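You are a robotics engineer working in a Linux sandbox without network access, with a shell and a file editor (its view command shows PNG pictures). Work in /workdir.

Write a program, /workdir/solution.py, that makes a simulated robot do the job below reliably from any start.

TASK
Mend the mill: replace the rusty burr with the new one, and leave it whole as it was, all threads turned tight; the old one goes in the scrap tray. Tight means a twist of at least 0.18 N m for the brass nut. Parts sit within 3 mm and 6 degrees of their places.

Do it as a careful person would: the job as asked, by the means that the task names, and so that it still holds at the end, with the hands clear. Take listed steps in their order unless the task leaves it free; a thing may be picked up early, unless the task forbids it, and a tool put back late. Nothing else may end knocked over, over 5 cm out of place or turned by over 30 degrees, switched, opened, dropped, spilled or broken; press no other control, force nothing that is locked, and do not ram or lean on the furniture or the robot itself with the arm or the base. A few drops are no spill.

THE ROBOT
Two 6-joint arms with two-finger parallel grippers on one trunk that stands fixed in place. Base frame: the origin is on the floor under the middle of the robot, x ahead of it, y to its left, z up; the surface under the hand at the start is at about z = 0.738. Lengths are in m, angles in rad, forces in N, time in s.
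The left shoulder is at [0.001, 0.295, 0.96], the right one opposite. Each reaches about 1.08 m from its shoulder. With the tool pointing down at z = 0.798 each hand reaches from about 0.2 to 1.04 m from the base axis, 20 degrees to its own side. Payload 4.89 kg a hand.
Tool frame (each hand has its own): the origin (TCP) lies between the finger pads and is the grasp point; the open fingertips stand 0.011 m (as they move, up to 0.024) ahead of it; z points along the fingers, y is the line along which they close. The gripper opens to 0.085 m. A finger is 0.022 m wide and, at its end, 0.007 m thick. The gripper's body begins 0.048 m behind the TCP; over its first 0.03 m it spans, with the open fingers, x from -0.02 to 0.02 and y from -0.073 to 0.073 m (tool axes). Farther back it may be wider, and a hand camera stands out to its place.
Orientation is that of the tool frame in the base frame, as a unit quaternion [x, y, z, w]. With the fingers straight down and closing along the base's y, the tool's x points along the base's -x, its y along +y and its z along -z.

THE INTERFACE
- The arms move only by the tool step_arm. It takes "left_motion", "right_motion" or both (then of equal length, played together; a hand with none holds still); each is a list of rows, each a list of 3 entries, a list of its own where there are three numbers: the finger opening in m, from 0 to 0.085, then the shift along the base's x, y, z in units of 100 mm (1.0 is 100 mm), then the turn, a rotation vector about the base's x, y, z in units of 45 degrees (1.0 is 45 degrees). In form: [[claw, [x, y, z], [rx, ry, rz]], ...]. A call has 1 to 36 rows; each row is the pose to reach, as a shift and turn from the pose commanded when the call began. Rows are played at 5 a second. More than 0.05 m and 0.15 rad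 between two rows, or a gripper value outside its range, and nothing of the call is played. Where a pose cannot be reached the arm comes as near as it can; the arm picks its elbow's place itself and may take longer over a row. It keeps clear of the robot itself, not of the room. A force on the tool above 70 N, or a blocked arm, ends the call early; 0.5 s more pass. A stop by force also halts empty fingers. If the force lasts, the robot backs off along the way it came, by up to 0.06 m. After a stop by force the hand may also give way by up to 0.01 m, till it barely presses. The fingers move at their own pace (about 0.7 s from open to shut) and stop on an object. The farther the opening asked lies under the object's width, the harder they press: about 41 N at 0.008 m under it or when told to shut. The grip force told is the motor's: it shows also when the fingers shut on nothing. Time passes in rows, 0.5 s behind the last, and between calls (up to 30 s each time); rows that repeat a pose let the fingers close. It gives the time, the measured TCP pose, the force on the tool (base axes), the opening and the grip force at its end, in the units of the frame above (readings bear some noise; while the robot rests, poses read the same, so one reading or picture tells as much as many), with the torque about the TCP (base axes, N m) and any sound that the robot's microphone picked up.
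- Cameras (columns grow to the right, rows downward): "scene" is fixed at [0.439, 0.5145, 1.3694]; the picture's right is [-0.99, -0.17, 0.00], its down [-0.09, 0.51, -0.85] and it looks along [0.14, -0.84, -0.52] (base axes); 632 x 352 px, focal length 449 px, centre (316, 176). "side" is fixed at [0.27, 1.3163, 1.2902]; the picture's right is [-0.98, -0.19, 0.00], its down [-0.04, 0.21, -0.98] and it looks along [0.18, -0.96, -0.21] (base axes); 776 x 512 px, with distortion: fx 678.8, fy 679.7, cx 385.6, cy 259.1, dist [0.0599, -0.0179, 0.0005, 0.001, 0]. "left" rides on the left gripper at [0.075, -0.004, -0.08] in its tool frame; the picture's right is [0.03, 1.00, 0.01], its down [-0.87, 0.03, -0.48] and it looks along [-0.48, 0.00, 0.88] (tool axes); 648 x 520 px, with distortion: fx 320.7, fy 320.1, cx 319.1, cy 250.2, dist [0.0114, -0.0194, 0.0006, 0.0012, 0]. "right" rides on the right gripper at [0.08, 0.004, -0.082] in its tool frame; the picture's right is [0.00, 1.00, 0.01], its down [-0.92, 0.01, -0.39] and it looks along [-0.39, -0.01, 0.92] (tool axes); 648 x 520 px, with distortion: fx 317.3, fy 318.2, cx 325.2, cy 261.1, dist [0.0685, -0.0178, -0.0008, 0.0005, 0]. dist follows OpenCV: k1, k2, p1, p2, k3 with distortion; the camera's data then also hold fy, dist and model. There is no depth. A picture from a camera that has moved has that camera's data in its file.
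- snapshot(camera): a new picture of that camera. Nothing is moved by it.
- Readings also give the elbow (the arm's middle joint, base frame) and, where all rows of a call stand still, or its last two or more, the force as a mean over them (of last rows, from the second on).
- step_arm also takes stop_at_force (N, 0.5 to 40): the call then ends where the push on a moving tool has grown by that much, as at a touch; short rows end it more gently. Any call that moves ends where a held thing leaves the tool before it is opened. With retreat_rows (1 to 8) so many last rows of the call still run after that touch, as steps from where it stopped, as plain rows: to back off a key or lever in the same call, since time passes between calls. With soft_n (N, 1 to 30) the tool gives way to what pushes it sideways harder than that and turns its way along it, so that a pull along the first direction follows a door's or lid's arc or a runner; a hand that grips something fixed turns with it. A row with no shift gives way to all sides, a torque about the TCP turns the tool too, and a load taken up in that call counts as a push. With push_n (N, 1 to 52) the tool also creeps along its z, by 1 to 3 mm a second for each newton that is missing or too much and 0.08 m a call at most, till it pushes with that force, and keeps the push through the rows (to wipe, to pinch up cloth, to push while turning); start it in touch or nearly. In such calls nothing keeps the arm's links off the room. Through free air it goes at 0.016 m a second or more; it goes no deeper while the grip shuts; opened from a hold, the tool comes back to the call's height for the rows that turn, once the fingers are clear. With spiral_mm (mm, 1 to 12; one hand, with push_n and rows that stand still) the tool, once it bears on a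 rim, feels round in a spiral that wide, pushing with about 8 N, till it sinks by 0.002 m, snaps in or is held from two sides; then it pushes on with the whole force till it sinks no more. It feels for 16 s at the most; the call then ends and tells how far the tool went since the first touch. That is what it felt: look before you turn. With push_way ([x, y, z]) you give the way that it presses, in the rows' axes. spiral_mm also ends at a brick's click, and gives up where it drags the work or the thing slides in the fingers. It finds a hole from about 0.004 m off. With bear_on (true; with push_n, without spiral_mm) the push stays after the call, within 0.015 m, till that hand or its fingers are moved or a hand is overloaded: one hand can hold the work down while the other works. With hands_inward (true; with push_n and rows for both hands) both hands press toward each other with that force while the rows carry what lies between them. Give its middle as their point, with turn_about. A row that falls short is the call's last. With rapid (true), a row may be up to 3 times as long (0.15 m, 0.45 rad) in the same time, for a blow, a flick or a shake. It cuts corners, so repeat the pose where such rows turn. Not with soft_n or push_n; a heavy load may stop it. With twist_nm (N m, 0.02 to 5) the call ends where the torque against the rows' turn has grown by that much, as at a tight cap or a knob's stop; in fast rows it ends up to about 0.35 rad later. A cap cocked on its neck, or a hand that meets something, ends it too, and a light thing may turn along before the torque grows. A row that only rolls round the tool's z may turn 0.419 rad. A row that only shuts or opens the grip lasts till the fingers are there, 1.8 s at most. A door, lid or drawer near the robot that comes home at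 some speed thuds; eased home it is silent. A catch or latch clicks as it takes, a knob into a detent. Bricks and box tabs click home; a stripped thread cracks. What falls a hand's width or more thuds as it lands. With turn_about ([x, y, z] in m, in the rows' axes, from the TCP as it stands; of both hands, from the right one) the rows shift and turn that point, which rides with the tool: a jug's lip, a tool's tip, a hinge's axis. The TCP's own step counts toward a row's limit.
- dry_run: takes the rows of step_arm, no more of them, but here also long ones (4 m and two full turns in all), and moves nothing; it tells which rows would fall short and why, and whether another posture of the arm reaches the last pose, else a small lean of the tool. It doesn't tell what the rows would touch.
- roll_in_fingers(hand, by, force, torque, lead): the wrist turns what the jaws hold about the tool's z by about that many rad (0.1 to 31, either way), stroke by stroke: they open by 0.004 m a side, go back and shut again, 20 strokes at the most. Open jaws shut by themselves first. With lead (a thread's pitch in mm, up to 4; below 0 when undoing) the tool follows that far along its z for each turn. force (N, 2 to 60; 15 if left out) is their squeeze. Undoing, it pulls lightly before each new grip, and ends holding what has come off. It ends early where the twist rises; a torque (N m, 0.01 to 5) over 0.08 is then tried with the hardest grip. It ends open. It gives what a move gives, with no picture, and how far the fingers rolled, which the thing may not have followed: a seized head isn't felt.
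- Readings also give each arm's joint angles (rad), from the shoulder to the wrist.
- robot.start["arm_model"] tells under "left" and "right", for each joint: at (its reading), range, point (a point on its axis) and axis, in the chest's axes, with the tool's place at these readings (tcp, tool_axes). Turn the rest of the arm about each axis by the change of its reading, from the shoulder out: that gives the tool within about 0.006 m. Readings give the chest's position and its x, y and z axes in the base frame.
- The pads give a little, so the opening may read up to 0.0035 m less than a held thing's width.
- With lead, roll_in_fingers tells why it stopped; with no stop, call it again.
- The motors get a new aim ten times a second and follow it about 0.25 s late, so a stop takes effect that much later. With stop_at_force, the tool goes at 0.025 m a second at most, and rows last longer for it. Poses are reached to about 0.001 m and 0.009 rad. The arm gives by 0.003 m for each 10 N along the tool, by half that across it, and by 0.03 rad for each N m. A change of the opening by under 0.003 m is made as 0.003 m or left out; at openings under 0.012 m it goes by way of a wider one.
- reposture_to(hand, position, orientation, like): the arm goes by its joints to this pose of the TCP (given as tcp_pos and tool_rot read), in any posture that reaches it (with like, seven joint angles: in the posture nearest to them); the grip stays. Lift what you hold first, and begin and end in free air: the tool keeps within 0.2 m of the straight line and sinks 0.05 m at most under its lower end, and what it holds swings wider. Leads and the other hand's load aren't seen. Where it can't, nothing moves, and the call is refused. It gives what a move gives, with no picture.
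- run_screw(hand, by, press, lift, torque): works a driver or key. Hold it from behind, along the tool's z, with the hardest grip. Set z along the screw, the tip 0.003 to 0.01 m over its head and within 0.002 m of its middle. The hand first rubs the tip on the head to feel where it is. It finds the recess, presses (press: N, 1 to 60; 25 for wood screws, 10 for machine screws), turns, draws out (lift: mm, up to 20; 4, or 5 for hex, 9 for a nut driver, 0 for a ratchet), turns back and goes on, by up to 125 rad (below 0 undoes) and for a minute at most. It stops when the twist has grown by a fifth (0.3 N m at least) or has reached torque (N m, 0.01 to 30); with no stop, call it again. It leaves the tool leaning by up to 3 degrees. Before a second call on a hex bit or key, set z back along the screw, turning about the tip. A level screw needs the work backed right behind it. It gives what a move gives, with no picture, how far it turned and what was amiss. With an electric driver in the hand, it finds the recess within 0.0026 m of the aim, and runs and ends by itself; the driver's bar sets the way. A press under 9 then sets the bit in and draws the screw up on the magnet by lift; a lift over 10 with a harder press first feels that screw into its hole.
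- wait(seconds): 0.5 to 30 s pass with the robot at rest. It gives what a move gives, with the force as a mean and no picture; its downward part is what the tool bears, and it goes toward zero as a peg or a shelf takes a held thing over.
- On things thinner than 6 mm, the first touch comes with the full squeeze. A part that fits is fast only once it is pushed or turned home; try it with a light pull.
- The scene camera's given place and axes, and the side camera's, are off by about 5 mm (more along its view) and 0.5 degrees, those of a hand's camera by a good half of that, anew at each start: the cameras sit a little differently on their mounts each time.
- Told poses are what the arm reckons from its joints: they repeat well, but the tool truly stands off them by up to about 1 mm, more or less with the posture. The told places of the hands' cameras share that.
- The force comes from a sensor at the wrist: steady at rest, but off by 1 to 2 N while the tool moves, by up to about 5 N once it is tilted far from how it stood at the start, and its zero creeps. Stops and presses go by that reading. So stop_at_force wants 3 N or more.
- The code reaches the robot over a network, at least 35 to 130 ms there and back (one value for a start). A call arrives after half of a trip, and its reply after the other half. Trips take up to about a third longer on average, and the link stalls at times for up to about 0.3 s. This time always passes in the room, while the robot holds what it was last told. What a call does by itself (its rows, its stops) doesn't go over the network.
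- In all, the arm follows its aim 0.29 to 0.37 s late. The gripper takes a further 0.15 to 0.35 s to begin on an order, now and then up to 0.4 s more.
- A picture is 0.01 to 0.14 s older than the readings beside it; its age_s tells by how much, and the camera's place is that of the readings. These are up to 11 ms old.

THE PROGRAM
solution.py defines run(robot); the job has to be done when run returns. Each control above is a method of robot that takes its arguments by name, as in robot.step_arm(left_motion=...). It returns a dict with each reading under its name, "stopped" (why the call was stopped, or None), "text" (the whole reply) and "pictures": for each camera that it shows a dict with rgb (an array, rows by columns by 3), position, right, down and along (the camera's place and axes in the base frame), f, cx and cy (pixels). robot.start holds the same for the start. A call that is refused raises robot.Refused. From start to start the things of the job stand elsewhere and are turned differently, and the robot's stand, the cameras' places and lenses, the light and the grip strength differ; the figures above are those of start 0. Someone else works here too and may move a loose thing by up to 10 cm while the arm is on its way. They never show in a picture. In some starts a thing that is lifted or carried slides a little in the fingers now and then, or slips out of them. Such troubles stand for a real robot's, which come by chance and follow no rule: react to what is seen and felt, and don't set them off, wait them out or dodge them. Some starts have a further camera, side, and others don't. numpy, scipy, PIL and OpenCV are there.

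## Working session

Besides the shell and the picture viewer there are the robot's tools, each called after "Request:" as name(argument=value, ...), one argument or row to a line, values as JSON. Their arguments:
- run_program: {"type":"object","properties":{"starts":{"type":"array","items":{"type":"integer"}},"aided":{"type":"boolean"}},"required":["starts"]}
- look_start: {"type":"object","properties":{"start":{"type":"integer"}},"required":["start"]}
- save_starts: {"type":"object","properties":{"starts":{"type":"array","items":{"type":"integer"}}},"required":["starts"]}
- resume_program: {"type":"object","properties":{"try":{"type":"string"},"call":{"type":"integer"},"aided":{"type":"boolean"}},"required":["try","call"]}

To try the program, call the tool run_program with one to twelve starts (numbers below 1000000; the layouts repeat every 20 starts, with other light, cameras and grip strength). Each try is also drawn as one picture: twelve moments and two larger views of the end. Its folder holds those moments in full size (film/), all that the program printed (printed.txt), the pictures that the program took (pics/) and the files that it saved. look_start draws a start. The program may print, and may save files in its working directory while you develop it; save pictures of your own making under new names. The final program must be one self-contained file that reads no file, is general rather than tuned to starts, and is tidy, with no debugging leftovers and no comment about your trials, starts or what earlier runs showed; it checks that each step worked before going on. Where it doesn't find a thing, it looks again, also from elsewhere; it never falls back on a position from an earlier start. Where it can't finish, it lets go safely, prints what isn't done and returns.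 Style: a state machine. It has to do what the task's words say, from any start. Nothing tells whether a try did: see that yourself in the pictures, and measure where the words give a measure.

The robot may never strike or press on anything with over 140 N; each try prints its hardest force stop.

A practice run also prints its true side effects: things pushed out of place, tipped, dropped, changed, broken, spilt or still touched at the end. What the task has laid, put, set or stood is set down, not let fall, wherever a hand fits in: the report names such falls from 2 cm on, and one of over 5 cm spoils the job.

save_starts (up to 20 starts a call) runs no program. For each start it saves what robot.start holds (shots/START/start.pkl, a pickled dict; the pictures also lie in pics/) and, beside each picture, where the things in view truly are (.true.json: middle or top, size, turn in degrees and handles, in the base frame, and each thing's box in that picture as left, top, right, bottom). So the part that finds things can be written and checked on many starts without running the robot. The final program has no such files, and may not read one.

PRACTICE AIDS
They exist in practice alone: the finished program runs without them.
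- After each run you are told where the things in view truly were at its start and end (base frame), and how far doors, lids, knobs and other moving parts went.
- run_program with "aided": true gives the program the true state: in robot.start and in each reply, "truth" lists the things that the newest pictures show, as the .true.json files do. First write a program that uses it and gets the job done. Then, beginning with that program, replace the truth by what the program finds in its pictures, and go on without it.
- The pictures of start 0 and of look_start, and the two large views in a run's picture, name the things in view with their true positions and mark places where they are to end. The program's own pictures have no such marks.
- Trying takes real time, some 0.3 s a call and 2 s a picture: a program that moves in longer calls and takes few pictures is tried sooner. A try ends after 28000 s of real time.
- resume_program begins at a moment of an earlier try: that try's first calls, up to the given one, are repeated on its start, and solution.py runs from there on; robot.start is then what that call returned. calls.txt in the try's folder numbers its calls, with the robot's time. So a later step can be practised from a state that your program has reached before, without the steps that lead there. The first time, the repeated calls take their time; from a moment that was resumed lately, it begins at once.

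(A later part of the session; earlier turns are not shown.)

Request:
run_program(
  starts=[21,22,23,24,25,26],
  aided=true,
)

```text
start 21: the program ran to its end; ended at 1899 s after 864 calls; force stops 0; side effects: mill old burr was dropped, not set down; picture: runs/030_start21/film.png
truly, at the start (base frame, m): new burr middle [0.702, 0.249, 0.765], turned -160.0 degrees; hopper middle [0.645, 0.004, 0.858], turned -88.0 degrees; iron crank middle [0.647, -0.04, 0.911], turned -88.0 degrees; brass nut middle [0.645, 0.004, 0.915], turned -88.0 degrees; rusty burr middle [0.645, 0.004, 0.842], turned -88.0 degrees; scrap tray top [0.698, -0.274, 0.751], turned -103.0 degrees
truly, at the end (base frame, m): new burr middle [0.645, 0.004, 0.842], turned -148.0 degrees; hopper middle [0.645, 0.004, 0.858], turned 92.0 degrees; iron crank middle [0.646, -0.04, 0.911], turned -88.0 degrees; brass nut middle [0.645, 0.004, 0.915], turned -21.0 degrees; rusty burr middle [0.7, -0.306, 0.769], turned -152.0 degrees; scrap tray top [0.695, -0.308, 0.751], turned -91.0 degrees
park, crank: chaos
scrap, rusty burr: chaos
park, new burr: chaos
pick, new burr: it is no longer where it was
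fit, hopper: chaos
fit, brass nut: chaos
The mill is mended and the rusty burr is in the scrap tray.

start 22: the program ran to its end; ended at 918 s after 388 calls; force stops 0; side effects: none; picture: runs/030_start22/film.png
truly, at the start (base frame, m): new burr middle [0.523, 0.098, 0.759], turned 69.0 degrees; hopper middle [0.516, -0.125, 0.85], turned -96.0 degrees; iron crank middle [0.511, -0.17, 0.902], turned -96.0 degrees; brass nut middle [0.516, -0.125, 0.91], turned -28.0 degrees; rusty burr middle [0.516, -0.125, 0.835], turned -96.0 degrees; scrap tray top [0.524, -0.439, 0.744], turned -76.0 degrees; scrap tray middle [0.524, -0.439, 0.753], turned -76.0 degrees
truly, at the end (base frame, m): new burr middle [0.523, 0.098, 0.759], turned 69.0 degrees; hopper middle [0.525, -0.111, 0.877], turned -119.0 degrees; iron crank middle [0.514, -0.396, 0.751], turned 117.0 degrees; brass nut middle [0.636, 0.028, 0.749], turned 178.0 degrees; rusty burr middle [0.516, -0.125, 0.835], turned -96.0 degrees; scrap tray top [0.524, -0.441, 0.744], turned -75.0 degrees; scrap tray middle [0.524, -0.441, 0.753], turned -75.0 degrees
park, crank: chaos
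park, hopper: chaos
turn_up, hopper: it slipped out of the fingers
turn_up, hopper: it slipped out of the fingers
Not finished: the new burr is not on the mill; the hopper is not on the mill; the crank is not on the mill; the brass nut is not on the mill; the rusty burr is not in the scrap tray; the nut has not been tightened.

start 23: the program ran to its end; ended at 1375 s after 598 calls; force stops 0; side effects: mill old burr was dropped, not set down; picture: runs/030_start23/film.png
truly, at the start (base frame, m): new burr middle [0.473, 0.137, 0.763], turned 53.0 degrees; hopper middle [0.542, -0.047, 0.852], turned -91.0 degrees; iron crank middle [0.542, -0.09, 0.903], turned -91.0 degrees; brass nut middle [0.542, -0.047, 0.907], turned -91.0 degrees; rusty burr middle [0.542, -0.047, 0.837], turned -91.0 degrees; scrap tray top [0.596, -0.335, 0.75], turned -108.0 degrees; scrap tray middle [0.596, -0.335, 0.761], turned -108.0 degrees; leaflet middle [0.858, -0.172, 0.882], turned -82.0 degrees
truly, at the end (base frame, m): new burr middle [0.543, -0.047, 0.837], turned 90.0 degrees; hopper middle [0.496, 0.106, 0.781], turned -33.0 degrees; iron crank middle [0.51, -0.483, 0.757], turned 125.0 degrees; brass nut middle [0.598, 0.138, 0.754], turned -4.0 degrees; rusty burr middle [0.599, -0.336, 0.768], turned -80.0 degrees; scrap tray top [0.596, -0.336, 0.75], turned -108.0 degrees; scrap tray middle [0.596, -0.336, 0.761], turned -108.0 degrees
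park, crank: chaos
scrap, rusty burr: chaos
pick_out, rusty burr: it is no longer where it was
pick, new burr: it is no longer where it was
fit, new burr: chaos
pick, new burr: it is no longer where it was
fit, hopper: chaos
pick_out, hopper: there is no room for the fingers
pick_out, hopper: there is no room for the fingers
pick_out, hopper: there is no room for the fingers
pick_out, hopper: there is no room for the fingers
Not finished: the hopper is not on the mill; the crank is not on the mill; the brass nut is not on the mill; the nut has not been tightened.

start 24: the program ran to its end; ended at 699 s after 325 calls; force stops 0; side effects: none; picture: runs/030_start24/film.png
truly, at the start (base frame, m): new burr middle [0.405, 0.17, 0.767], turned -87.0 degrees; hopper middle [0.562, 0.143, 0.859], turned -76.0 degrees; iron crank middle [0.573, 0.099, 0.913], turned -76.0 degrees; brass nut middle [0.562, 0.143, 0.917], turned -76.0 degrees; rusty burr middle [0.562, 0.143, 0.844], turned -76.0 degrees; scrap tray top [0.692, -0.113, 0.752], turned -59.0 degrees
truly, at the end (base frame, m): new burr middle [0.405, 0.17, 0.767], turned -87.0 degrees; hopper middle [0.713, 0.205, 0.784], turned 46.0 degrees; iron crank middle [0.513, -0.092, 0.767], turned -76.0 degrees; brass nut middle [0.681, -0.342, 0.761], turned 125.0 degrees; rusty burr middle [0.562, 0.143, 0.844], turned -75.0 degrees; scrap tray top [0.692, -0.113, 0.752], turned -59.0 degrees
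park, brass nut: it slipped out of the fingers
park, hopper: chaos
fit, hopper: chaos
Not finished: the new burr is not on the mill; the hopper is not on the mill; the crank is not on the mill; the brass nut is not on the mill; the rusty burr is not in the scrap tray; the nut has not been tightened.

start 25: the program ran to its end; ended at 784 s after 354 calls; force stops 0; side effects: scrap tray was pushed out of place; mill nut is still touched; picture: runs/030_start25/film.png
truly, at the start (base frame, m): new burr middle [0.447, 0.151, 0.753], turned 135.0 degrees; hopper middle [0.657, 0.136, 0.842], turned -79.0 degrees; iron crank middle [0.665, 0.094, 0.894], turned -79.0 degrees; brass nut middle [0.657, 0.136, 0.897], turned -79.0 degrees; rusty burr middle [0.657, 0.136, 0.827], turned -79.0 degrees; scrap tray top [0.737, -0.15, 0.739], turned -95.0 degrees
truly, at the end (base frame, m): new burr middle [0.447, 0.151, 0.753], turned 135.0 degrees; hopper middle [0.794, -0.355, 0.768], turned 124.0 degrees; iron crank middle [0.602, -0.087, 0.753], turned -79.0 degrees; brass nut middle [0.032, -0.093, 0.152], turned -159.0 degrees; rusty burr middle [0.657, 0.136, 0.827], turned -79.0 degrees; scrap tray top [0.75, -0.202, 0.739], turned -81.0 degrees
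park, brass nut: chaos
find_part, brass nut: the arm fell short
park, hopper: chaos
Not finished: the new burr is not on the mill; the hopper is not on the mill; the crank is not on the mill; the brass nut is not on the mill; the rusty burr is not in the scrap tray; the nut has not been tightened.

start 26: the program ran to its end; ended at 687 s after 339 calls; force stops 0; side effects: mill old burr was dropped, not set down; picture: runs/030_start26/film.png
truly, at the start (base frame, m): new burr middle [0.573, 0.068, 0.759], turned 95.0 degrees; hopper middle [0.63, -0.228, 0.851], turned -102.0 degrees; iron crank middle [0.621, -0.271, 0.905], turned -102.0 degrees; brass nut middle [0.63, -0.228, 0.908], turned -102.0 degrees; rusty burr middle [0.63, -0.228, 0.836], turned -102.0 degrees; scrap tray top [0.606, -0.544, 0.745], turned -98.0 degrees; scrap tray middle [0.606, -0.544, 0.755], turned -98.0 degrees
truly, at the end (base frame, m): new burr middle [0.63, -0.228, 0.836], turned 138.0 degrees; hopper middle [0.63, -0.228, 0.851], turned -102.0 degrees; iron crank middle [0.621, -0.272, 0.903], turned -102.0 degrees; brass nut middle [0.712, 0.028, 0.753], turned 167.0 degrees; rusty burr middle [0.608, -0.545, 0.763], turned -117.0 degrees; scrap tray top [0.606, -0.544, 0.745], turned -98.0 degrees; coffee bean bag middle [1.058, 0.045, 0.844], turned -103.0 degrees; coffee bean bag middle [1.122, 0.171, 0.844], turned -98.0 degrees
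scrap, rusty burr: chaos
fit, new burr: chaos
pick, hopper: it is no longer where it was
fit, brass nut: it slipped out of the fingers
turn_up, brass nut: it slipped out of the fingers
recover, brass nut: the arm fell short
recover, brass nut: the arm fell short
recover, brass nut: the arm fell short
recover, brass nut: the arm fell short
recover, brass nut: the arm fell short
recover, brass nut: the arm fell short
The hand could not be taken away: the arm fell short
Not finished: the brass nut is not on the mill; the nut has not been tightened.
```

```bash
cd /workdir && sh dev/mk.sh dev/trace.py && wc -l src/* solution.py && cat dev/mk.sh && cat src/g_job.py
```

```text
1569 solution.py
   171 src/a_geometry.py
    35 src/b_models.py
   185 src/c_view.py
   119 src/d_find.py
    43 src/e_parts.py
   160 src/f_hand.py
   807 src/g_job.py
  1569 solution.py
  3089 total
cd /workdir; cat src/*.py "$@" > solution.py; python3 -c "import runpy; runpy.run_path('solution.py')"; wc -l solution.py


# ---------------------------------------------------------------- the job

ROUGH_TABLE = 0.738
BOX_HEIGHT, BOX_HALF, NUT_HEIGHT, TRAY_FLOOR = 74, 62, 17, 4  # mm
HOPPER_RIM, SHAFT_TIP, MILL_TOP = 53, 88, 104                 # mm over the mill's plate
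LEAD = 1.25 * MM * Hand.SWING / np.pi  # how far one stroke of the wrist drives the nut
TIGHT, TIGHT_ENOUGH = 0.33, 0.24       # N m
SEEN, SURE = 0.3, 0.38                 # agreement of a part's edges with the pictures: the least, and beyond doubt
TRIES = 14                             # visits of one state for one part
TOPPLED = 0.5                          # tilt from which a part no longer stands
LEAN_IN, LEAN_OUT = -0.26, 1.0         # the hand's pitch as it takes a toppled part, and as it stands it up

OVER_MILL = (0, 0, 155)                # places for the TCP in the mill's frame, with the wrist's rolls
HIGH_LOOKS = [((60, -50, 240), 0), ((-100, -50, 240), 0)]
CLOSE_LOOKS = [(OVER_MILL, roll) for roll in (-2.1, 0, 2.1)]

Grip = namedtuple("Grip", "tcp yaw pitch width skew", defaults=[0])
Fit = namedtuple("Fit", "agreement body")


def best_of(fits):
    return max(fits, key=lambda fit: fit.agreement, default=Fit(0, None))


def on_knob(body):
    return body.shape is CRANK and body.tilt > 2.4


class Job:
    """The state machine. Each state is a method that returns the next one."""

    def __init__(self, robot):
        self.robot = robot
        self.right, self.left = Hand(robot, "right"), Hand(robot, "left")
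        self.hand = self.right
        self.mill = self.tray = self.map = None
        self.stack = list(WORN)  # the parts on the shaft, from the bottom up
        self.due_off = RUSTY     # the part down to which the mill is to be taken apart
        self.where = {}          # each part's pose as last seen
        self.part = None         # the part being dealt with
        self.hold = None         # its pose in the tool frame
        self.drift = None        # when it was last seen moving, and its velocity
        self.missed = []         # the grips that have failed since the last one that held
        self.scrapped = self.tight = False
        self.vain_searches = 0
        self.swerves = itertools.cycle((0, 0.6, -0.6))  # so that a second search is not like the first

    def run(self):
        state, visits = self.find_mill, Counter()
        while state:
            visits[state, self.part] += state != self.choose
            if visits[state, self.part] > TRIES:
                state = self.give_up
            try:
                state = state()
            except (Trouble, self.robot.Refused) as trouble:
                print(f"{state.__name__}, {self.part.name if self.part else 'mill'}: {trouble}")
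                state = self.recover

    # ------------------------------------------------------------ what is where

    @property
    def table(self):
        return self.level(-BOX_HEIGHT)

    def level(self, height):
        return self.mill.pos[2] + height * self.mill.unit

    def cruise(self, part=None):
        """The height at which the fingers, and a part in them, pass over the mill."""
        return self.level(MILL_TOP + 14 + (part.grip if part else 0)) + TIP

    def seat(self, part):
        return replace(self.mill, shape=part.shape, pos=at(self.mill.pos, self.level(part.seat)))

    def surroundings(self):
        """The mill, the tray and all parts but the one being dealt with."""
        parts = [body for part, body in self.where.items() if part is not self.part]
        return [self.mill, replace(self.mill, shape=FITTINGS), self.tray] + parts

    def on_mill(self, points):
        return abs(self.mill.local(points)[..., :2]).max(-1) < BOX_HALF

    def is_next(self, part):
        """Whether the part belongs right on top of those on the shaft."""
        return (MENDED if self.scrapped else WORN)[len(self.stack):][:1] == [part]

    def loose_parts(self):
        """The parts that are yet to be put in their places, in that order."""
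        return [RUSTY] * (not self.scrapped) + MENDED[len(self.stack):]

    def clearance(self, tcp, yaw, pitch, opening):
        """How close the hand comes to the things around it on its way to a pose; below zero where it would hit them."""
        things = np.concatenate([body.hull for body in self.surroundings()] + [self.map.clutter])
        things = (things - tcp) @ attitude(yaw, pitch).as_matrix() / MM
        boxes = np.array(finger_boxes(opening) + PALM_CAMERA_WRIST)
        gap = min(np.maximum(at(low, -np.inf) - things, things - high).max(1).min() for low, high in boxes) * MM
        return min(gap, self.forearm_room(tcp, yaw, pitch))

    def forearm_room(self, tcp, yaw=0.0, pitch=0.0):
        """How far the forearm keeps from walls and other foreign things, and from the mill."""
        end = self.hand.forearm_end(tcp - attitude(yaw, pitch).apply(Hand.TOOL_LENGTH * UP))
        to_mill = np.maximum(apart(end, self.mill.pos) - 0.09, end[..., 2] - self.level(MILL_TOP) + 0.04)
        return np.minimum(self.map.read(self.map.to_foreign, end), to_mill) - 0.07

    def held(self):
        hand = self.hand
        return replace(self.hold, pos=hand.pos + hand.rot.apply(self.hold.pos), rot=hand.rot * self.hold.rot)

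    def note_hold(self, body):
        back = self.hand.rot.inv()
        self.hold = replace(body, pos=back.apply(body.pos - self.hand.pos), rot=back * body.rot)

    def tool_for(self, pos, yaw, pitch=0.0):
        """Where the TCP must be for the held part's foot to be at pos."""
        return pos - attitude(yaw, pitch).apply(self.hold.pos)

    def fitting_yaw(self, turn, point):
        """The tool's yaw that turns a part as on the mill, if it is gripped at the given turn."""
        period = 2 * np.pi if self.part is BOWL else self.part.period
        return self.hand.wound(self.mill.yaw + turn, point, period)

    # ------------------------------------------------------------ getting about and looking

    def hang(self):
        """How far the fingers, or what they hold, reach down from the TCP."""
        return max(self.hand.pos[2] - self.held().bottom, TIP) if self.hand.holding else TIP

    def travel(self, point, yaw, pitch=0.0, claw=None):
        """Rise clear of whatever stands along the way, go over to the point, and come down to it."""
        hand, z, step = self.hand, point[2], 0.025 if self.hand.holding else 0.04
        if self.tray:
            way = np.linspace(hand.aim, point, 30)[:, None]
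            for things, radius in ((self.map.clutter, 0.09), *((body.hull[::4], 0.14) for body in self.surroundings())):
                z = max(z, things[apart(things, way).min(0) < radius, 2].max(initial=0) + 0.01 + self.hang())
        hand.rise(z)
        if z > point[2] + 3 * MM:
            hand.move(backed(point, yaw, pitch, z), yaw, pitch, claw, step)
        hand.fly(point, yaw, pitch, claw, step)

    def go_home(self):
        self.travel(self.hand.home, 0)

    def look_from(self, point, yaw):
        hand = self.hand
        point = hand.within_reach(point)
        self.travel(point, hand.wound(yaw, point), claw=None if hand.holding else 0.085)
        return hand.look()

    def look_at_mill(self, looks):
        return [self.look_from(self.mill.world(place), self.hand.middle_yaw(self.mill.pos) + roll) for place, roll in looks]

    def overviews(self):
        """Pictures of the table from one place after another around the mill."""
        ahead = self.mill.yaw + np.pi / 2 + next(self.swerves)
        for right, back, turn in ((140, -90, 0), (-160, -90, 0), (-330, -60, 0), (-150, 40, -1.2), (150, 40, 1.2), (330, -60, 0)):
            view = self.look_from(at(self.mill.world([right, back, 0]), self.table + 0.34), ahead + turn)
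            self.map.add(view)
            if self.tray:
                self.map.outline([self.mill.pos, self.tray.pos])
            yield view

    def recognise(self, view, body, radius, turns=(0,)):
        """The part near the pose at which it is expected, or None."""
        others = self.surroundings()
        body = search([view], [body.moved(turn=turn * UP) for turn in turns], sideways(radius), others)
        body = refine([view], body, others=others)
        return body if score([view], body, others) > SEEN else None

    def on_shaft(self, view, part, others):
        """The part as it sits on the shaft, at whatever height and turn, or None. A loose crank sags."""
        seat, rots = self.seat(part), part.lies[0].rots
        sags = (0, 0.04, 0.08) if part is HANDLE else (0,)
        heights = np.arange(-1, SHAFT_TIP - part.seat + 2, 0.5)[:, None] * seat.unit * UP
        guesses = [replace(seat, rot=seat.rot * rot * Rot.from_rotvec([0, sag, 0])) for rot in rots for sag in sags]
        body = search([view], guesses, heights, others)
        sagging = [np.r_[0, 0, 0, body.rot.apply([0, 1, 0])]] * (part is HANDLE)
        body = refine([view], body, np.array([*np.eye(6)[[2, 5]], *sagging]), others)
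        return body if score([view], refine([view], body, SLIDE, others, (1.0,)), others) > SEEN else None

    def sightings(self, lie, views, centre, half):
        """Where the pictures show the patch of a part that lies this way at the height of centre."""
        unit, tipped = self.mill.unit, lie.rots[0]
        z = centre[2] + unit * (tipped.apply(lie.mark)[2] - tipped.apply(self.part.shape.hull)[:, 2].min())
        others, found = self.surroundings(), []
        known, off_top = np.concatenate([body.hull for body in others]), self.map.room(~self.map.top)
        for clarity, spot in spots(views, lie.tone, z, lie.radius * unit, centre, half):
            borne = self.map.read(off_top, spot) < 0.015 and self.on_mill(spot) == (centre[2] > self.table + 0.03)
            if borne and np.linalg.norm(known - spot, axis=1).min() > 7 * MM and any(view.shows(spot, others) for view in views):
                found.append((clarity, spot))
        return found

    def likely_places(self, views):
        """From each picture in turn, the two clearest new places on the table or the mill where the part may lie."""
        named = []
        for view in views:
            seen = [(clarity, at(spot, z)) for z, half in ((self.table, 0.6), (self.level(0), 0.15))
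                    for clarity, spot in self.sightings(self.part.lies[1], [view], at(self.mill.pos, z), half)]
            places = [place for clarity, place in sorted(seen, key=lambda sighting: -sighting[0])
                      if clarity > 0.12 and self.hands_for(place) and all(apart(place, other) > 0.03 for other in named)]
            named += places[:2]
            yield from places[:2]

    def judged(self, views, body):
        return Fit(score(views, body, self.surroundings(), wary=True), body)

    def match_lie(self, lie, views, spot):
        """The pose that lies this way with its patch at the spot and fits the pictures best, with its agreement."""
        others, unit = self.surroundings(), self.mill.unit
        views = sorted((view for view in views if view.shows(spot, others)), key=lambda view: np.linalg.norm(view.eye - spot))[:3]
        guesses = [Body(self.part.shape, spot - unit * rot.apply(lie.mark), rot, unit) for rot in lie.rots]
        body = search(views, guesses, sideways((5 + lie.radius / 4) * MM, MM), others)
        body = refine(views, body, others=others)
        if body.on_side and self.part not in (HANDLE, CAP):
            rolled = [body.moved(turn=roll * body.axis) for roll in np.arange(0, self.part.period, 0.08)]
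            body = refine(views, search(views, rolled, sideways(0), others), others=others, reaches=(1.5, 1.0))
        return self.judged(views, body)

    def match_part(self, views, place):
        """The best fit of the part, lying in any way or propped up, to what the pictures show near a place."""
        fit = best_of(self.match_lie(lie, views, spot) for lie in self.part.lies for _, spot in self.sightings(lie, views, place, 0.1)[:2])
        if not fit.body:
            return fit
        agreement, propped = self.judged(views, refine(views, fit.body, ANY_WAY, self.surroundings(), np.geomspace(16, 1, 12)))
        return Fit(max(agreement, fit.agreement), propped if agreement > 1.25 * fit.agreement else fit.body)

    def examine(self, place):
        """Look closely from three sides at what lies at a place, and fit the part to it. A fallen nut may still be moving."""
        self.use_hand_for(place)
        hand, views = self.hand, []
        point = place + (TIP + 0.035 + 2 * self.part.lies[1].radius * MM) * UP
        while point[2] < self.table + 0.32 and min(self.clearance(point, yaw, 0, 0.085) for yaw in ANY_TURN) < 0.015:
            point += 0.02 * (UP + heading(bearing(self.mill.pos - point)) * (self.forearm_room(point) < 0.015))
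        self.travel(point, hand.middle_yaw(point) - 2.1, claw=0.085)
        for turn in (-2.1, 0, 2.1):
            hand.fly(point, hand.middle_yaw(point) + turn)
            views.append(hand.look())
        fit, self.drift = self.match_part(views, place), None
        if self.part is CAP and fit.agreement < 1.2 * SURE:
            singles = [(view.time, self.match_part([view], place)) for view in views]
            track = [(time, single) for time, single in singles if single.agreement > 1.2 * SURE and single.body.on_side]
            if track:
                (then, first), (now, last) = track[0], track[-1]
                if apart(last.body.pos, first.body.pos) > 4 * MM and last.body.axis @ first.body.axis > 0.9:
                    fit, self.drift = last, (now, at(last.body.pos - first.body.pos, 0) / (now - then))
        return fit

    def see_tray(self, views, near):
        """The blue tray, or None."""
        grid = Grid(near, 0.55, 3 * MM)
        layers, covered = np.array([grid.paint(view, blue, self.table + 0.02) for view in views]).swapaxes(0, 1)
        patches, _ = ndimage.label((layers * covered).sum(0) > 0.5 * np.maximum(covered.sum(0), 1))
        on_table = self.map.room(~self.map.bare) < 0.1
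        for patch in np.argsort(-np.bincount(patches.ravel())[1:])[:3] + 1:
            centre, size, turn = cv2.minAreaRect(grid.points[patches == patch][:, :2].astype(np.float32))
            if 0.08 < min(size) and max(size) < 0.22 and self.map.read(on_table, at(centre, 0)):
                return Body(tray_walls(*size), at(centre, self.table + TRAY_FLOOR * MM), spin(np.radians(turn)))
        return None

    def follow_tray(self):
        """Go over the tray, wherever it is by now."""
        for _ in range(5):
            last = self.tray.pos
            view = self.look_from(at(last, self.cruise(RUSTY)), self.hand.middle_yaw(last))
< truncated lines 279-525 >
...  """Undo the nut stroke by stroke until a light pull lifts it."""
        self.use(self.right)
        hand, width = self.hand, CAP.neck * self.mill.unit
        middle, seated = hand.middle_yaw(self.mill.pos), self.grip_point(self.seat(CAP))
        self.tight = False
        self.straddle(Grip(self.grip_point(self.where[CAP]), middle - hand.SWING, 0, width), 0.012)
        rise = self.where[CAP].pos[2] - self.level(CAP.seat)
        for _ in range(12):
            hand.grip(width)
            rise = min(rise + LEAD, 9 * MM)
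            hand.move(seated + rise * UP)
            hand.move(yaw=middle + hand.SWING, turn=0.3)
            self.note_hold(self.seat(CAP).moved(rise * UP))
            if rise > 6.5 * MM and not hand.move(hand.aim + 0.01 * UP, step=MM, stop_at_force=6):
                self.stack.remove(CAP)
                return self.park
            hand.release(0.01)
            hand.move(seated + rise * UP)
            hand.move(yaw=middle - hand.SWING, turn=0.38)
        raise Trouble("it does not come off")

    # ------------------------------------------------------------ states: putting away

    def free_room(self):
        """Each cell's distance from the nearest thing or edge; zero where the hands do not get."""
        free = self.map.bare.copy()
        for body in self.surroundings():
            free &= ~self.map.under(body.hull)
        above = self.map.points + (self.cruise(self.part) + 0.06) * UP
        return self.map.room(free) * self.right.reaches(above) * self.hand.reaches(above) * (self.forearm_room(above) > 0.03)

    def safety(self):
        """For each cell, a measure of its distance from foreign things and from the table's edge."""
        return np.minimum(self.map.to_foreign, 0.14) + 0.4 * np.minimum(self.map.to_edge, 0.22)

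    def free_place(self):
        """A safe place near the mill with bare table around it, for the foot of the held part."""
        cells, room, lying = self.map.points, self.free_room(), self.seat(self.part)
        clear = np.minimum(room, 0.05 + np.min([self.map.read(room, cells + end) for end in lying.hull[::25] - lying.pos], 0))
        merit = 2 * np.minimum(clear, 0.095) + self.safety() - apart(cells, self.mill.pos) / 6
        return at(cells.reshape(-1, 3)[merit.argmax()], self.table)

    def turning_place(self, roll, pitch):
        """A safe place, and a yaw with the wrist at about this roll, at which the hand has room to lean."""
        def merit(option):
            place, yaw = option
            gaps = [self.clearance(place + 0.03 * UP, *angles, 0.06) for angles in ((yaw, pitch), (yaw - roll, LEAN_IN))]
            detour = 0.08 * apart(place, hand.pos) + 0.004 * abs(yaw - hand.middle_yaw(place) - roll)
            return 3 * min(*gaps, 0.035) + self.map.read(comfort, place) - detour

        hand, cells, room = self.hand, self.map.points, self.free_room()
        comfort = np.minimum(room, 0.1) + self.safety()
        good = (room > min(0.06, 0.5 * room.max())) & (apart(cells, hand.base) > 0.4) & (apart(cells, self.mill.pos) < 0.5)
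        options = [(place, yaw) for place in cells[::10, ::10][good[::10, ::10]] + self.table * UP
                   for yaw in hand.eased(hand.middle_yaw(place) + roll + np.array([0, -0.7, 0.7, -1.4, 1.4]), place)
                   if hand.reaches(place + 0.27 * pitch * heading(yaw))]
        if not options:
            raise Trouble("there is no room to put it down")
        return max(options, key=merit)

    def set_down(self, place):
        """Lower the held part until it stands at the place, let go, and see that it stays."""
        hand = self.hand
        tcp = self.tool_for(place, hand.yaw)
        hand.fly(tcp + 0.04 * UP, step=0.025)
        early = hand.feel(tcp + 0.012 * UP, force=8, step=0.005)
        if early or not hand.feel(tcp - 0.01 * UP):
            return False
        body = self.held()
        self.where[self.part] = replace(body, pos=at(body.pos, place[2]), rot=spin(body.yaw))
        hand.release()
        hand.fly(tcp + 0.05 * UP, step=0.02)
        body = self.recognise(hand.look(), self.where[self.part], 0.005, np.linspace(-0.2, 0.2, 5))
        if not body:
            raise Trouble("it is not standing where it was set down")
        self.where[self.part] = body
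        return True

    def lay_down(self, roll, pitch):
        """Put the held part on a free place with the hand at this pitch, and let it settle as it will."""
        hand = self.hand
        place, yaw = self.turning_place(roll, pitch)
        self.travel(at(place, self.table + 0.05 + self.hang()), yaw, hand.pitch)
        hand.fly(pitch=pitch, turn=0.08)
        hand.feel(at(hand.aim, self.table + 0.01), step=0.003)
        hand.release(0.024)
        if on_knob(self.held()):
            hand.feel(hand.aim + 0.03 * heading(yaw + np.pi / 2))  # tips it onto its side
        hand.move(hand.aim + 0.08 * UP, step=0.01)
        hand.fly(at(place, self.cruise()), pitch=0)
        return self.find_part

    def turn_up(self):
        """Tip a toppled part toward standing."""
        return self.lay_down(0, min(LEAN_IN + self.held().tilt, LEAN_OUT))

    def move_out(self):
        """Put a badly held part down so that a proper grip on it is easy."""
        return self.lay_down(wrap(self.hand.yaw - self.proper_grips(self.held())[0].yaw), self.hand.pitch)

    def park(self):
        hand, place = self.hand, self.free_place()
        yaw = hand.eased(self.fitting_yaw(hand.yaw - self.held().yaw, place), place)
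        self.travel(at(place, self.cruise(self.part)), yaw)
        if self.set_down(place):
            return self.choose
        self.map.bare &= apart(self.map.points, place) > 0.03
        return self.park

    def scrap(self):
        """Set the rusty burr down in the middle of the tray."""
        self.follow_tray()
        self.travel(at(self.tray.pos, self.cruise(RUSTY)), self.hand.yaw)
        return self.check_scrap if self.set_down(self.tray.pos) else self.scrap

    def check_scrap(self):
        self.follow_tray()
        self.scrapped = apart(self.tray.pos, self.where[RUSTY].pos) < 0.04
        return self.choose

    # ------------------------------------------------------------ states: building up

    def check_hold(self):
        """Measure how the part sits in the fingers by now; false if it hangs askew or upside down."""
        view, expected = self.hand.look(), self.held()
        guesses = [expected.moved(-slid * MM * UP, turn * UP) for slid in (0, 3, 6) for turn in np.linspace(-0.15, 0.15, 11)]
        loose = refine([view], search([view], guesses, sideways(3 * MM)), ANY_WAY)
        upright = replace(loose, rot=spin(loose.yaw))
        top = self.part.shape.hull[:, 2].max() * UP
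        body = refine([view], upright.moved(loose.world(top) - upright.world(top)), UPRIGHT)
        if body.pos[2] > expected.pos[2] - 1.5 * MM:
            body = refine([view], search([view], [replace(body, pos=expected.pos)], sideways(3 * MM)))
        self.note_hold(body)
        flipped = replace(body, pos=body.world(top), rot=body.rot * DOWN)
        return score([view], body) > max(SEEN, score([view], flipped)) and loose.tilt < 0.07

    def fit(self):
        """Thread the held part onto the shaft, feeling for the bore and the pins where it catches."""
        hand, part, seat = self.hand, self.part, self.seat(self.part)

        def aim():
            if part is CAP:
                yaw = hand.middle_yaw(seat.pos) + hand.SWING
            else:
                yaw = self.fitting_yaw(hand.yaw - self.held().yaw, seat.pos)
            return self.tool_for(seat.pos, yaw), yaw

        over_tip = (SHAFT_TIP - part.seat) * seat.unit * UP
        tcp, yaw = aim()
        self.travel(at(tcp, self.cruise(part)), yaw)
        hand.fly(tcp + over_tip + 0.014 * UP, step=0.01)
        if not self.check_hold():
            return self.move_out
        tcp, yaw = aim()
        hand.fly(tcp + over_tip + 0.004 * UP, yaw, step=0.005)
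        home = 10.5 * MM if part is CAP else 4 * MM
        for attempt, nudge in enumerate(np.radians([0, 1.5, -1.5, 4, -4, 8, -8])):
            if attempt:
                hand.move(at(tcp, hand.pos[2] + 2 * MM), yaw + nudge)
            hand.feel(tcp - 2 * MM * UP, force=8)
            if hand.pos[2] > tcp[2] + home:
                hand.spiral()
                hand.feel(at(hand.pos, tcp[2] - 2 * MM), force=8)
            if hand.pos[2] < tcp[2] + home:
                self.where[part] = seat.moved(max(hand.pos[2] - tcp[2], 0) * UP)
                hand.release(0.012)
                return self.check_fit
        self.draw_off()
        return self.park

    def check_fit(self):
        hand, part = self.hand, self.part
        hand.fly(at(hand.aim, max(self.grip_point(self.seat(part))[2] + 0.03, self.level(SHAFT_TIP))), step=0.02)
        body = self.on_shaft(hand.look(), part, self.surroundings())
        if not body:
            raise Trouble("it is not to be seen on the shaft")
        return self.note_fitted(body)

    def note_fitted(self, body):
        """Count the part as on the shaft; if it is not down in its place, it has to come off again."""
        part = self.part
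        self.where[part] = body
        self.stack.append(part)
        gap, turned = body.pos[2] - self.level(part.seat), wrap(body.yaw - self.mill.yaw, part.period)
        if part is not CAP and (gap > 3 * MM or part is not NEW and abs(turned) > 0.1):
            self.due_off = self.due_off or part
        return self.choose

    def screw(self):
        """Run the nut down stroke by stroke, and then turn it on in small steps until it is tight."""
        hand, width = self.hand, CAP.neck * self.mill.unit
        middle, seated = hand.middle_yaw(self.mill.pos), self.grip_point(self.seat(CAP))
        self.straddle(Grip(self.grip_point(self.where[CAP]), middle + hand.SWING, 0, width), 0.012)
        rise = self.where[CAP].pos[2] - self.level(CAP.seat)
        for _ in range(14):
            idle = hand.twist
            hand.grip(width)
            rise = max(rise - LEAD, 0)
            hand.move(seated + rise * UP)
            if hand.move(yaw=middle - hand.SWING, turn=0.3 if rise > 2.5 * MM else 0.12, twist_nm=0.12):
                twists = [0, 0]
                while len(twists) < 20 and twists[-1] < TIGHT and hand.yaw > middle - hand.SWING - 0.3:
                    hand.move(yaw=hand.yaw - 0.035)
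                    twists.append(hand.twist - idle)
                self.tight = min(twists[-2:]) > TIGHT_ENOUGH or twists[-1] >= TIGHT
            hand.release(0.01)
            if self.tight:
                return self.choose
            hand.move(yaw=middle + hand.SWING, turn=0.38)
        raise Trouble("it does not get tight")

    def inspect(self):
        """See that everything sits as it should, and take the hands away."""
        view = self.look_from(self.mill.world(OVER_MILL), self.mill.yaw + np.pi / 2)
        for part in MENDED[1:]:
            body = self.on_shaft(view, part, [self.seat(other) for other in MENDED if other is not part])
            if not body or body.pos[2] > self.level(part.seat + 2) or abs(wrap(body.yaw - self.mill.yaw, part.period)) > 0.1:
                print(f"The {part.name} does not sit right and is taken off again.")
                self.due_off = part
                return self.choose
        self.go_home()
        print("The mill is mended and the rusty burr is in the scrap tray.")
        return None

    # ------------------------------------------------------------ states: when something goes wrong

    def let_go(self):
        """Lower what the hand holds until it bears, open the fingers and rise clear."""
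        hand = self.hand
        if hand.holding:
            hand.feel(at(hand.aim, self.table + TIP), force=8, step=0.004)
        hand.holding = False
        hand.move(claw=min(max(hand.claw, hand.width + 0.008), 0.085), hold=2)
        hand.move(yaw=hand.eased(hand.yaw, hand.aim, hand.RANGE))
        hand.rise(self.cruise() if self.mill else 0)

    def recover(self):
        self.let_go()
        return self.find_part if self.part else self.map_table if self.where else self.find_mill

    def find_part(self):
        """Look for the part on the shaft, and then on the table and the mill from more and more places."""
        part, last, yaw = self.part, self.hand.pos, self.mill.yaw + np.pi / 2
        self.stack = [other for other in self.stack if other is not part]
        self.where.pop(part, None)
        if self.is_next(part) and self.on_mill(last):
            body = self.on_shaft(self.look_from(self.mill.world(OVER_MILL), yaw), part, self.surroundings())
            if body:
                return self.note_fitted(body)
        found = Fit(SEEN, None)
        for place in self.likely_places(itertools.chain([self.look_from(at(last, self.table + 0.3), yaw)], self.overviews())):
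            found = best_of([found, self.examine(place)])
            if found.agreement > SURE:
                break
        if found.body:
            turn = (found.body.yaw - self.mill.yaw) * (found.body.tilt < TOPPLED)
            self.where[part] = replace(found.body, rot=found.body.rot * spin(wrap(turn, part.period) - turn))
            return self.catch if self.drift else self.choose
        return self.fish_out if part is CAP and BOWL in self.stack else self.search_on

    def fish_out(self):
        """Close the fingers just above each half of the hopper, where a nut that has fallen in sticks out."""
        self.use(self.right)
        hand = self.hand
        for side in (-25, 25):
            tcp = self.mill.world([0, side, HOPPER_RIM + 0.5]) + TIP * UP
            self.travel(at(tcp, self.cruise()), hand.wound(self.mill.yaw + np.pi / 2, tcp, np.pi), claw=0.066)
            hand.feel(tcp, force=8, step=0.004)
            if hand.pinch(0.02, 9 * MM):
                self.note_hold(replace(self.seat(CAP), pos=self.mill.world([0, side, HOPPER_RIM - NUT_HEIGHT])))
                return self.move_out
        return self.search_on

    def search_on(self):
        """Take off the hopper, which may hide the part, or search once more."""
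        if BOWL in self.stack:
            self.due_off = self.due_off or BOWL
            return self.choose
        self.vain_searches += 1
        return self.find_part if self.vain_searches < 4 else self.give_up

    def give_up(self):
        try:
            self.let_go()
            self.go_home()
        except (Trouble, self.robot.Refused) as trouble:
            print(f"The hand could not be taken away: {trouble}")
        undone = [f"the {part.name} is not on the mill" for part in MENDED if part not in self.stack]
        undone += ["the rusty burr is not in the scrap tray"] * (not self.scrapped)
        undone += ["the nut has not been tightened"] * (not self.tight)
        print("Not finished: " + "; ".join(undone or ["the mill did not pass the last look"]) + ".")


def run(robot):
    Job(robot).run()
```

```bash
cd /workdir && cat src/f_hand.py src/e_parts.py
```

```text
# ---------------------------------------------------------------- hands


class Trouble(Exception):
    """A step did not go as it should."""


TIP = 0.024  # from the TCP to the ends of nearly shut fingers
DOWN = Rot.from_quat([0, 1, 0, 0])


def attitude(yaw, pitch=0.0):
    """At yaw 0 the camera is on the robot's side; pitch leans the wrist away from the camera."""
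    return Rot.from_euler("ZY", [yaw, pitch]) * DOWN


def backed(tcp, yaw, pitch, z):
    """Where the hand gets to by backing away along its fingers up to the height z."""
    return at(tcp + (z - tcp[2]) * np.tan(pitch) * heading(yaw), z)


class Hand:
    """One arm, moved by poses in the base frame."""

    SPAN, SIDE_STEP, WRIST_STEP, TOOL_LENGTH = 0.805, 0.133, 0.1, 0.242
    SWING, RANGE = 2.6, 2.85  # how far the wrist is rolled to either side of its middle: as a rule, and at most

    def __init__(self, robot, side):
        self.robot, self.side = robot, side
        self.outward = 1 if side == "left" else -1
        self.base = np.add(robot.start["chest position"], robot.start["arm_model"][side]["point"][0])
        self.home = self.base + (0.27, 0.1 * self.outward, 0.07)
        self.mount = np.zeros(6)
        self.yaw = self.pitch = 0.0
        self.holding = False
        self.read(robot.start)
        self.take_as_commanded(self.pos, self.rot)
        self.claw = min(self.width, 0.085)

    def read(self, reply):
        self.pos = np.array(reply[self.side + "_tcp_pos"])
        self.rot = Rot.from_quat(reply[self.side + "_tool_rot"])
        self.twist = reply[self.side + "_wrist_torque"][2]
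        self.width = reply[self.side + "_gripper_width"]
        self.time = reply["time_s"]

    def take_as_commanded(self, pos, rot):
        self.aim, self.aim_rot = pos, rot
        self.yaw += wrap(bearing(rot.apply([0, 1, 0])) - np.pi / 2 - self.yaw)
        self.pitch = np.arcsin(rot.apply(-UP) @ heading(self.yaw))

    def look(self):
        picture = self.robot.snapshot(camera=self.side)["pictures"][self.side]
        return View(picture, self.mount, [Body(Shape(boxes=finger_boxes(self.width)), self.pos, self.rot)], self.time)

    def reaches(self, points):
        """Whether the hand gets to these points, pointing down and clear of the other arm at its home."""
        distance = apart(points, self.base)
        out = np.sqrt(np.maximum(distance ** 2 - self.SIDE_STEP ** 2, 0)) - self.WRIST_STEP
        span = np.hypot(out, points[..., 2] + self.TOOL_LENGTH - self.base[2])
        mirrored = points * (1, -1, 1)
        return (distance > 0.27) & (span < self.SPAN) & (apart(mirrored, self.home) > 0.24) & (apart(mirrored, self.base) > 0.37)

    def within_reach(self, point):
        """The point, or the first one on the way from there to the hand's home that it can reach."""
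        way = np.linspace(point, at(self.home, point[2]), 100)
        return way[self.reaches(way).argmax()]

    def middle_yaw(self, point):
        """The tool's yaw over a point with the wrist in the middle of its range."""
        return bearing(point - self.base) + self.outward * np.arcsin(self.SIDE_STEP / np.maximum(apart(point, self.base), 0.2))

    def forearm_end(self, wrist):
        yaw = self.middle_yaw(wrist)
        return wrist - self.WRIST_STEP * heading(yaw) + self.outward * self.SIDE_STEP * heading(yaw + np.pi / 2)

    def wound(self, yaw, point, period=2 * np.pi):
        middle = self.middle_yaw(point)
        return middle + wrap(yaw - middle, period)

    def eased(self, yaw, point, limit=SWING):
        """The nearest yaw that keeps the wrist off its stops."""
        middle = self.middle_yaw(point)
        return np.clip(yaw, middle - limit, middle + limit)

    def play(self, poses, **options):
        """One call of rows; true if it was ended by the force or twist that the options name."""
        rows = [[self.claw, ((pos - self.aim) * 10).tolist(), ((rot * self.aim_rot.inv()).as_rotvec() * 4 / np.pi).tolist()]
                for pos, rot in poses]
        reply, first_pitch = self.robot.step_arm(**{self.side + "_motion": rows}, **options), self.pitch
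        self.read(reply)
        self.take_as_commanded(*poses[-1])
        stop, pushing, last_pitch = reply["stopped"] or "", "push_n" in options, self.pitch
        astray = np.linalg.norm(self.pos - self.aim) > 0.01 or (self.rot * self.aim_rot.inv()).magnitude() > 0.08
        if stop or astray or pushing:
            self.take_as_commanded(self.pos, self.rot)
            self.pitch = np.median([first_pitch, self.pitch, last_pitch])
        if self.holding and ("left the tool" in stop or self.width < self.claw + 2 * MM):
            self.holding = False
            raise Trouble("it slipped out of the fingers")
        if (stop and not options) or (astray and not stop and not pushing):
            raise Trouble(stop or "the arm fell short")
        return bool(stop)

    def move(self, pos=None, yaw=None, pitch=None, claw=None, step=0.04, turn=0.13, hold=0, **options):
        """Go straight to a pose in rows of the given step and turn; true if stopped on the way."""
        self.claw = self.claw if claw is None else claw
        start = np.r_[self.aim, self.yaw, self.pitch]
        end = np.r_[self.aim if pos is None else pos, self.yaw if yaw is None else yaw, self.pitch if pitch is None else pitch]
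        shift, swing = np.linalg.norm((end - start)[:3]), np.linalg.norm((end - start)[3:])
        count = int(np.ceil(max(shift / step, swing / turn, 1)))
        path = [*np.linspace(start, end, count + 1)[1:], *[end] * hold]
        per_call = int(min(36, 3 * count / (swing + 1e-6)))
        for first in range(0, len(path), per_call):
            if self.play([(pose[:3], attitude(*pose[3:])) for pose in path[first:first + per_call]], **options):
                return True
        return False

    def fly(self, *pose, **how):
        """Move through free air, where the reading at the end shows what the arm takes as commanded."""
        self.move(*pose, hold=2, **how)
        self.aim = (self.aim + self.pos) / 2
        self.aim_rot = Rot.concatenate([self.aim_rot, self.rot]).mean()

    def rise(self, z):
        """Back away along the fingers, or straight up if they lean far over."""
        if self.aim[2] < z - 3 * MM:
            self.move(backed(self.aim, self.yaw, self.pitch * (self.pitch < 0.6), z), step=0.025)

    def feel(self, point, force=6, step=0.002):
        """Move gently toward a point until something bears twice at the same place; true if it does."""
        last = None
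        while self.move(point, step=step, stop_at_force=force):
            if last is not None and np.linalg.norm(point - self.pos) > np.linalg.norm(point - last) - 0.7 * MM:
                return True
            last = self.pos
        return False

    def wait_until(self, time):
        while self.time < time - 0.5:
            self.read(self.robot.wait(seconds=min(time - self.time, 30)))

    def spiral(self):
        self.play([(self.aim, self.aim_rot)] * 3, push_n=6, spiral_mm=2)

    def pinch(self, width, slack):
        """Close the fingers; true if they hold something of about this width."""
        self.move(claw=max(width - slack - 9.5 * MM, 0), hold=3)
        self.holding = abs(self.width - width) < slack
        return self.holding

    def grip(self, width, slack=2.5 * MM):
        if not self.pinch(width, slack):
            raise Trouble("the fingers did not close on it")

    def release(self, by=16 * MM):
        self.holding = False
        self.move(claw=min(self.width + by, 0.085), hold=2)


# ---------------------------------------------------------------- parts

# A way of lying: the turns to try for it, and the patch by which it is spotted (tone, place on the part, radius).
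Lie = namedtuple("Lie", "rots tone mark radius")


def lie(patch, count, period=360, **tilt):
    """tilt gives the turns in degrees, about one axis after the other, that tip the part over."""
    tipped = Rot.from_euler("".join(tilt) or "z", [list(tilt.values()) or [0]], degrees=True)[0]
    return Lie([spin(turn) * tipped for turn in np.radians(wrap(np.arange(count) * period / count, period))], *patch)


@dataclass(frozen=True, eq=False)
class Part:
    """Lengths are in mm, and heights count from the part's foot."""

    name: str
    shape: Shape
    seat: float        # height of its foot over the mill's plate
    period: float      # it looks the same after a turn by this angle
    grip: float        # height of the fingertips when it is taken standing
    neck: float        # its width there
    grip_turns: tuple  # yaws of the tool against the part
    waist: float       # height of the fingers' middle when it is taken lying
    girth: float       # its width there
    lies: list         # standing comes first


ANY_TURN = tuple(np.arange(24) * np.pi / 12)
BORE, GLITTER, RUST = (dark, (0, 0, 36), 5), (steel, (0, 0, 14), 17), (brown, (0, 0, 14), 18)
FUNNEL, KNOB, KNURL = (brass, (0, 0, 42), 45), (brown, (85.3, 0, 25), 12), (brass, (0, 0, 11), 13)
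NEW = Part("new burr", BURR, 0, np.pi / 3, 25.5, 18.7, ANY_TURN, 9, 37,
           [lie(BORE, 4, 60), lie(GLITTER, 36, y=107.5), lie(GLITTER, 1, y=180)])
RUSTY = replace(NEW, name="rusty burr", lies=[Lie(rots, *RUST) for rots, *_ in NEW.lies])
BOWL = Part("hopper", HOPPER, 0, np.pi, 48, 20.7, (0, np.pi), 71, 20.7,
            [lie(FUNNEL, 36, 180), lie(FUNNEL, 72, y=67.5)])
HANDLE = Part("crank", CRANK, 66.6, 2 * np.pi, 5.8, 20.7, (np.pi / 2, -np.pi / 2), 18.5, 20.7,
              [lie(KNOB, 120, x=x, y=y) for x, y in ((0, 0), (80, 2.3), (-80, 2.3), (150, -12), (-150, -12), (180, -15))])
CAP = Part("brass nut", NUT, 79.8, 0.01, 3.5, 24.6, ANY_TURN, 13, 24.6,
           [lie(KNURL, 1), lie(KNURL, 24, y=90), lie(KNURL, 24, y=46), lie(KNURL, 1, y=180)])
WORN, MENDED = [RUSTY, BOWL, HANDLE, CAP], [NEW, BOWL, HANDLE, CAP]
```

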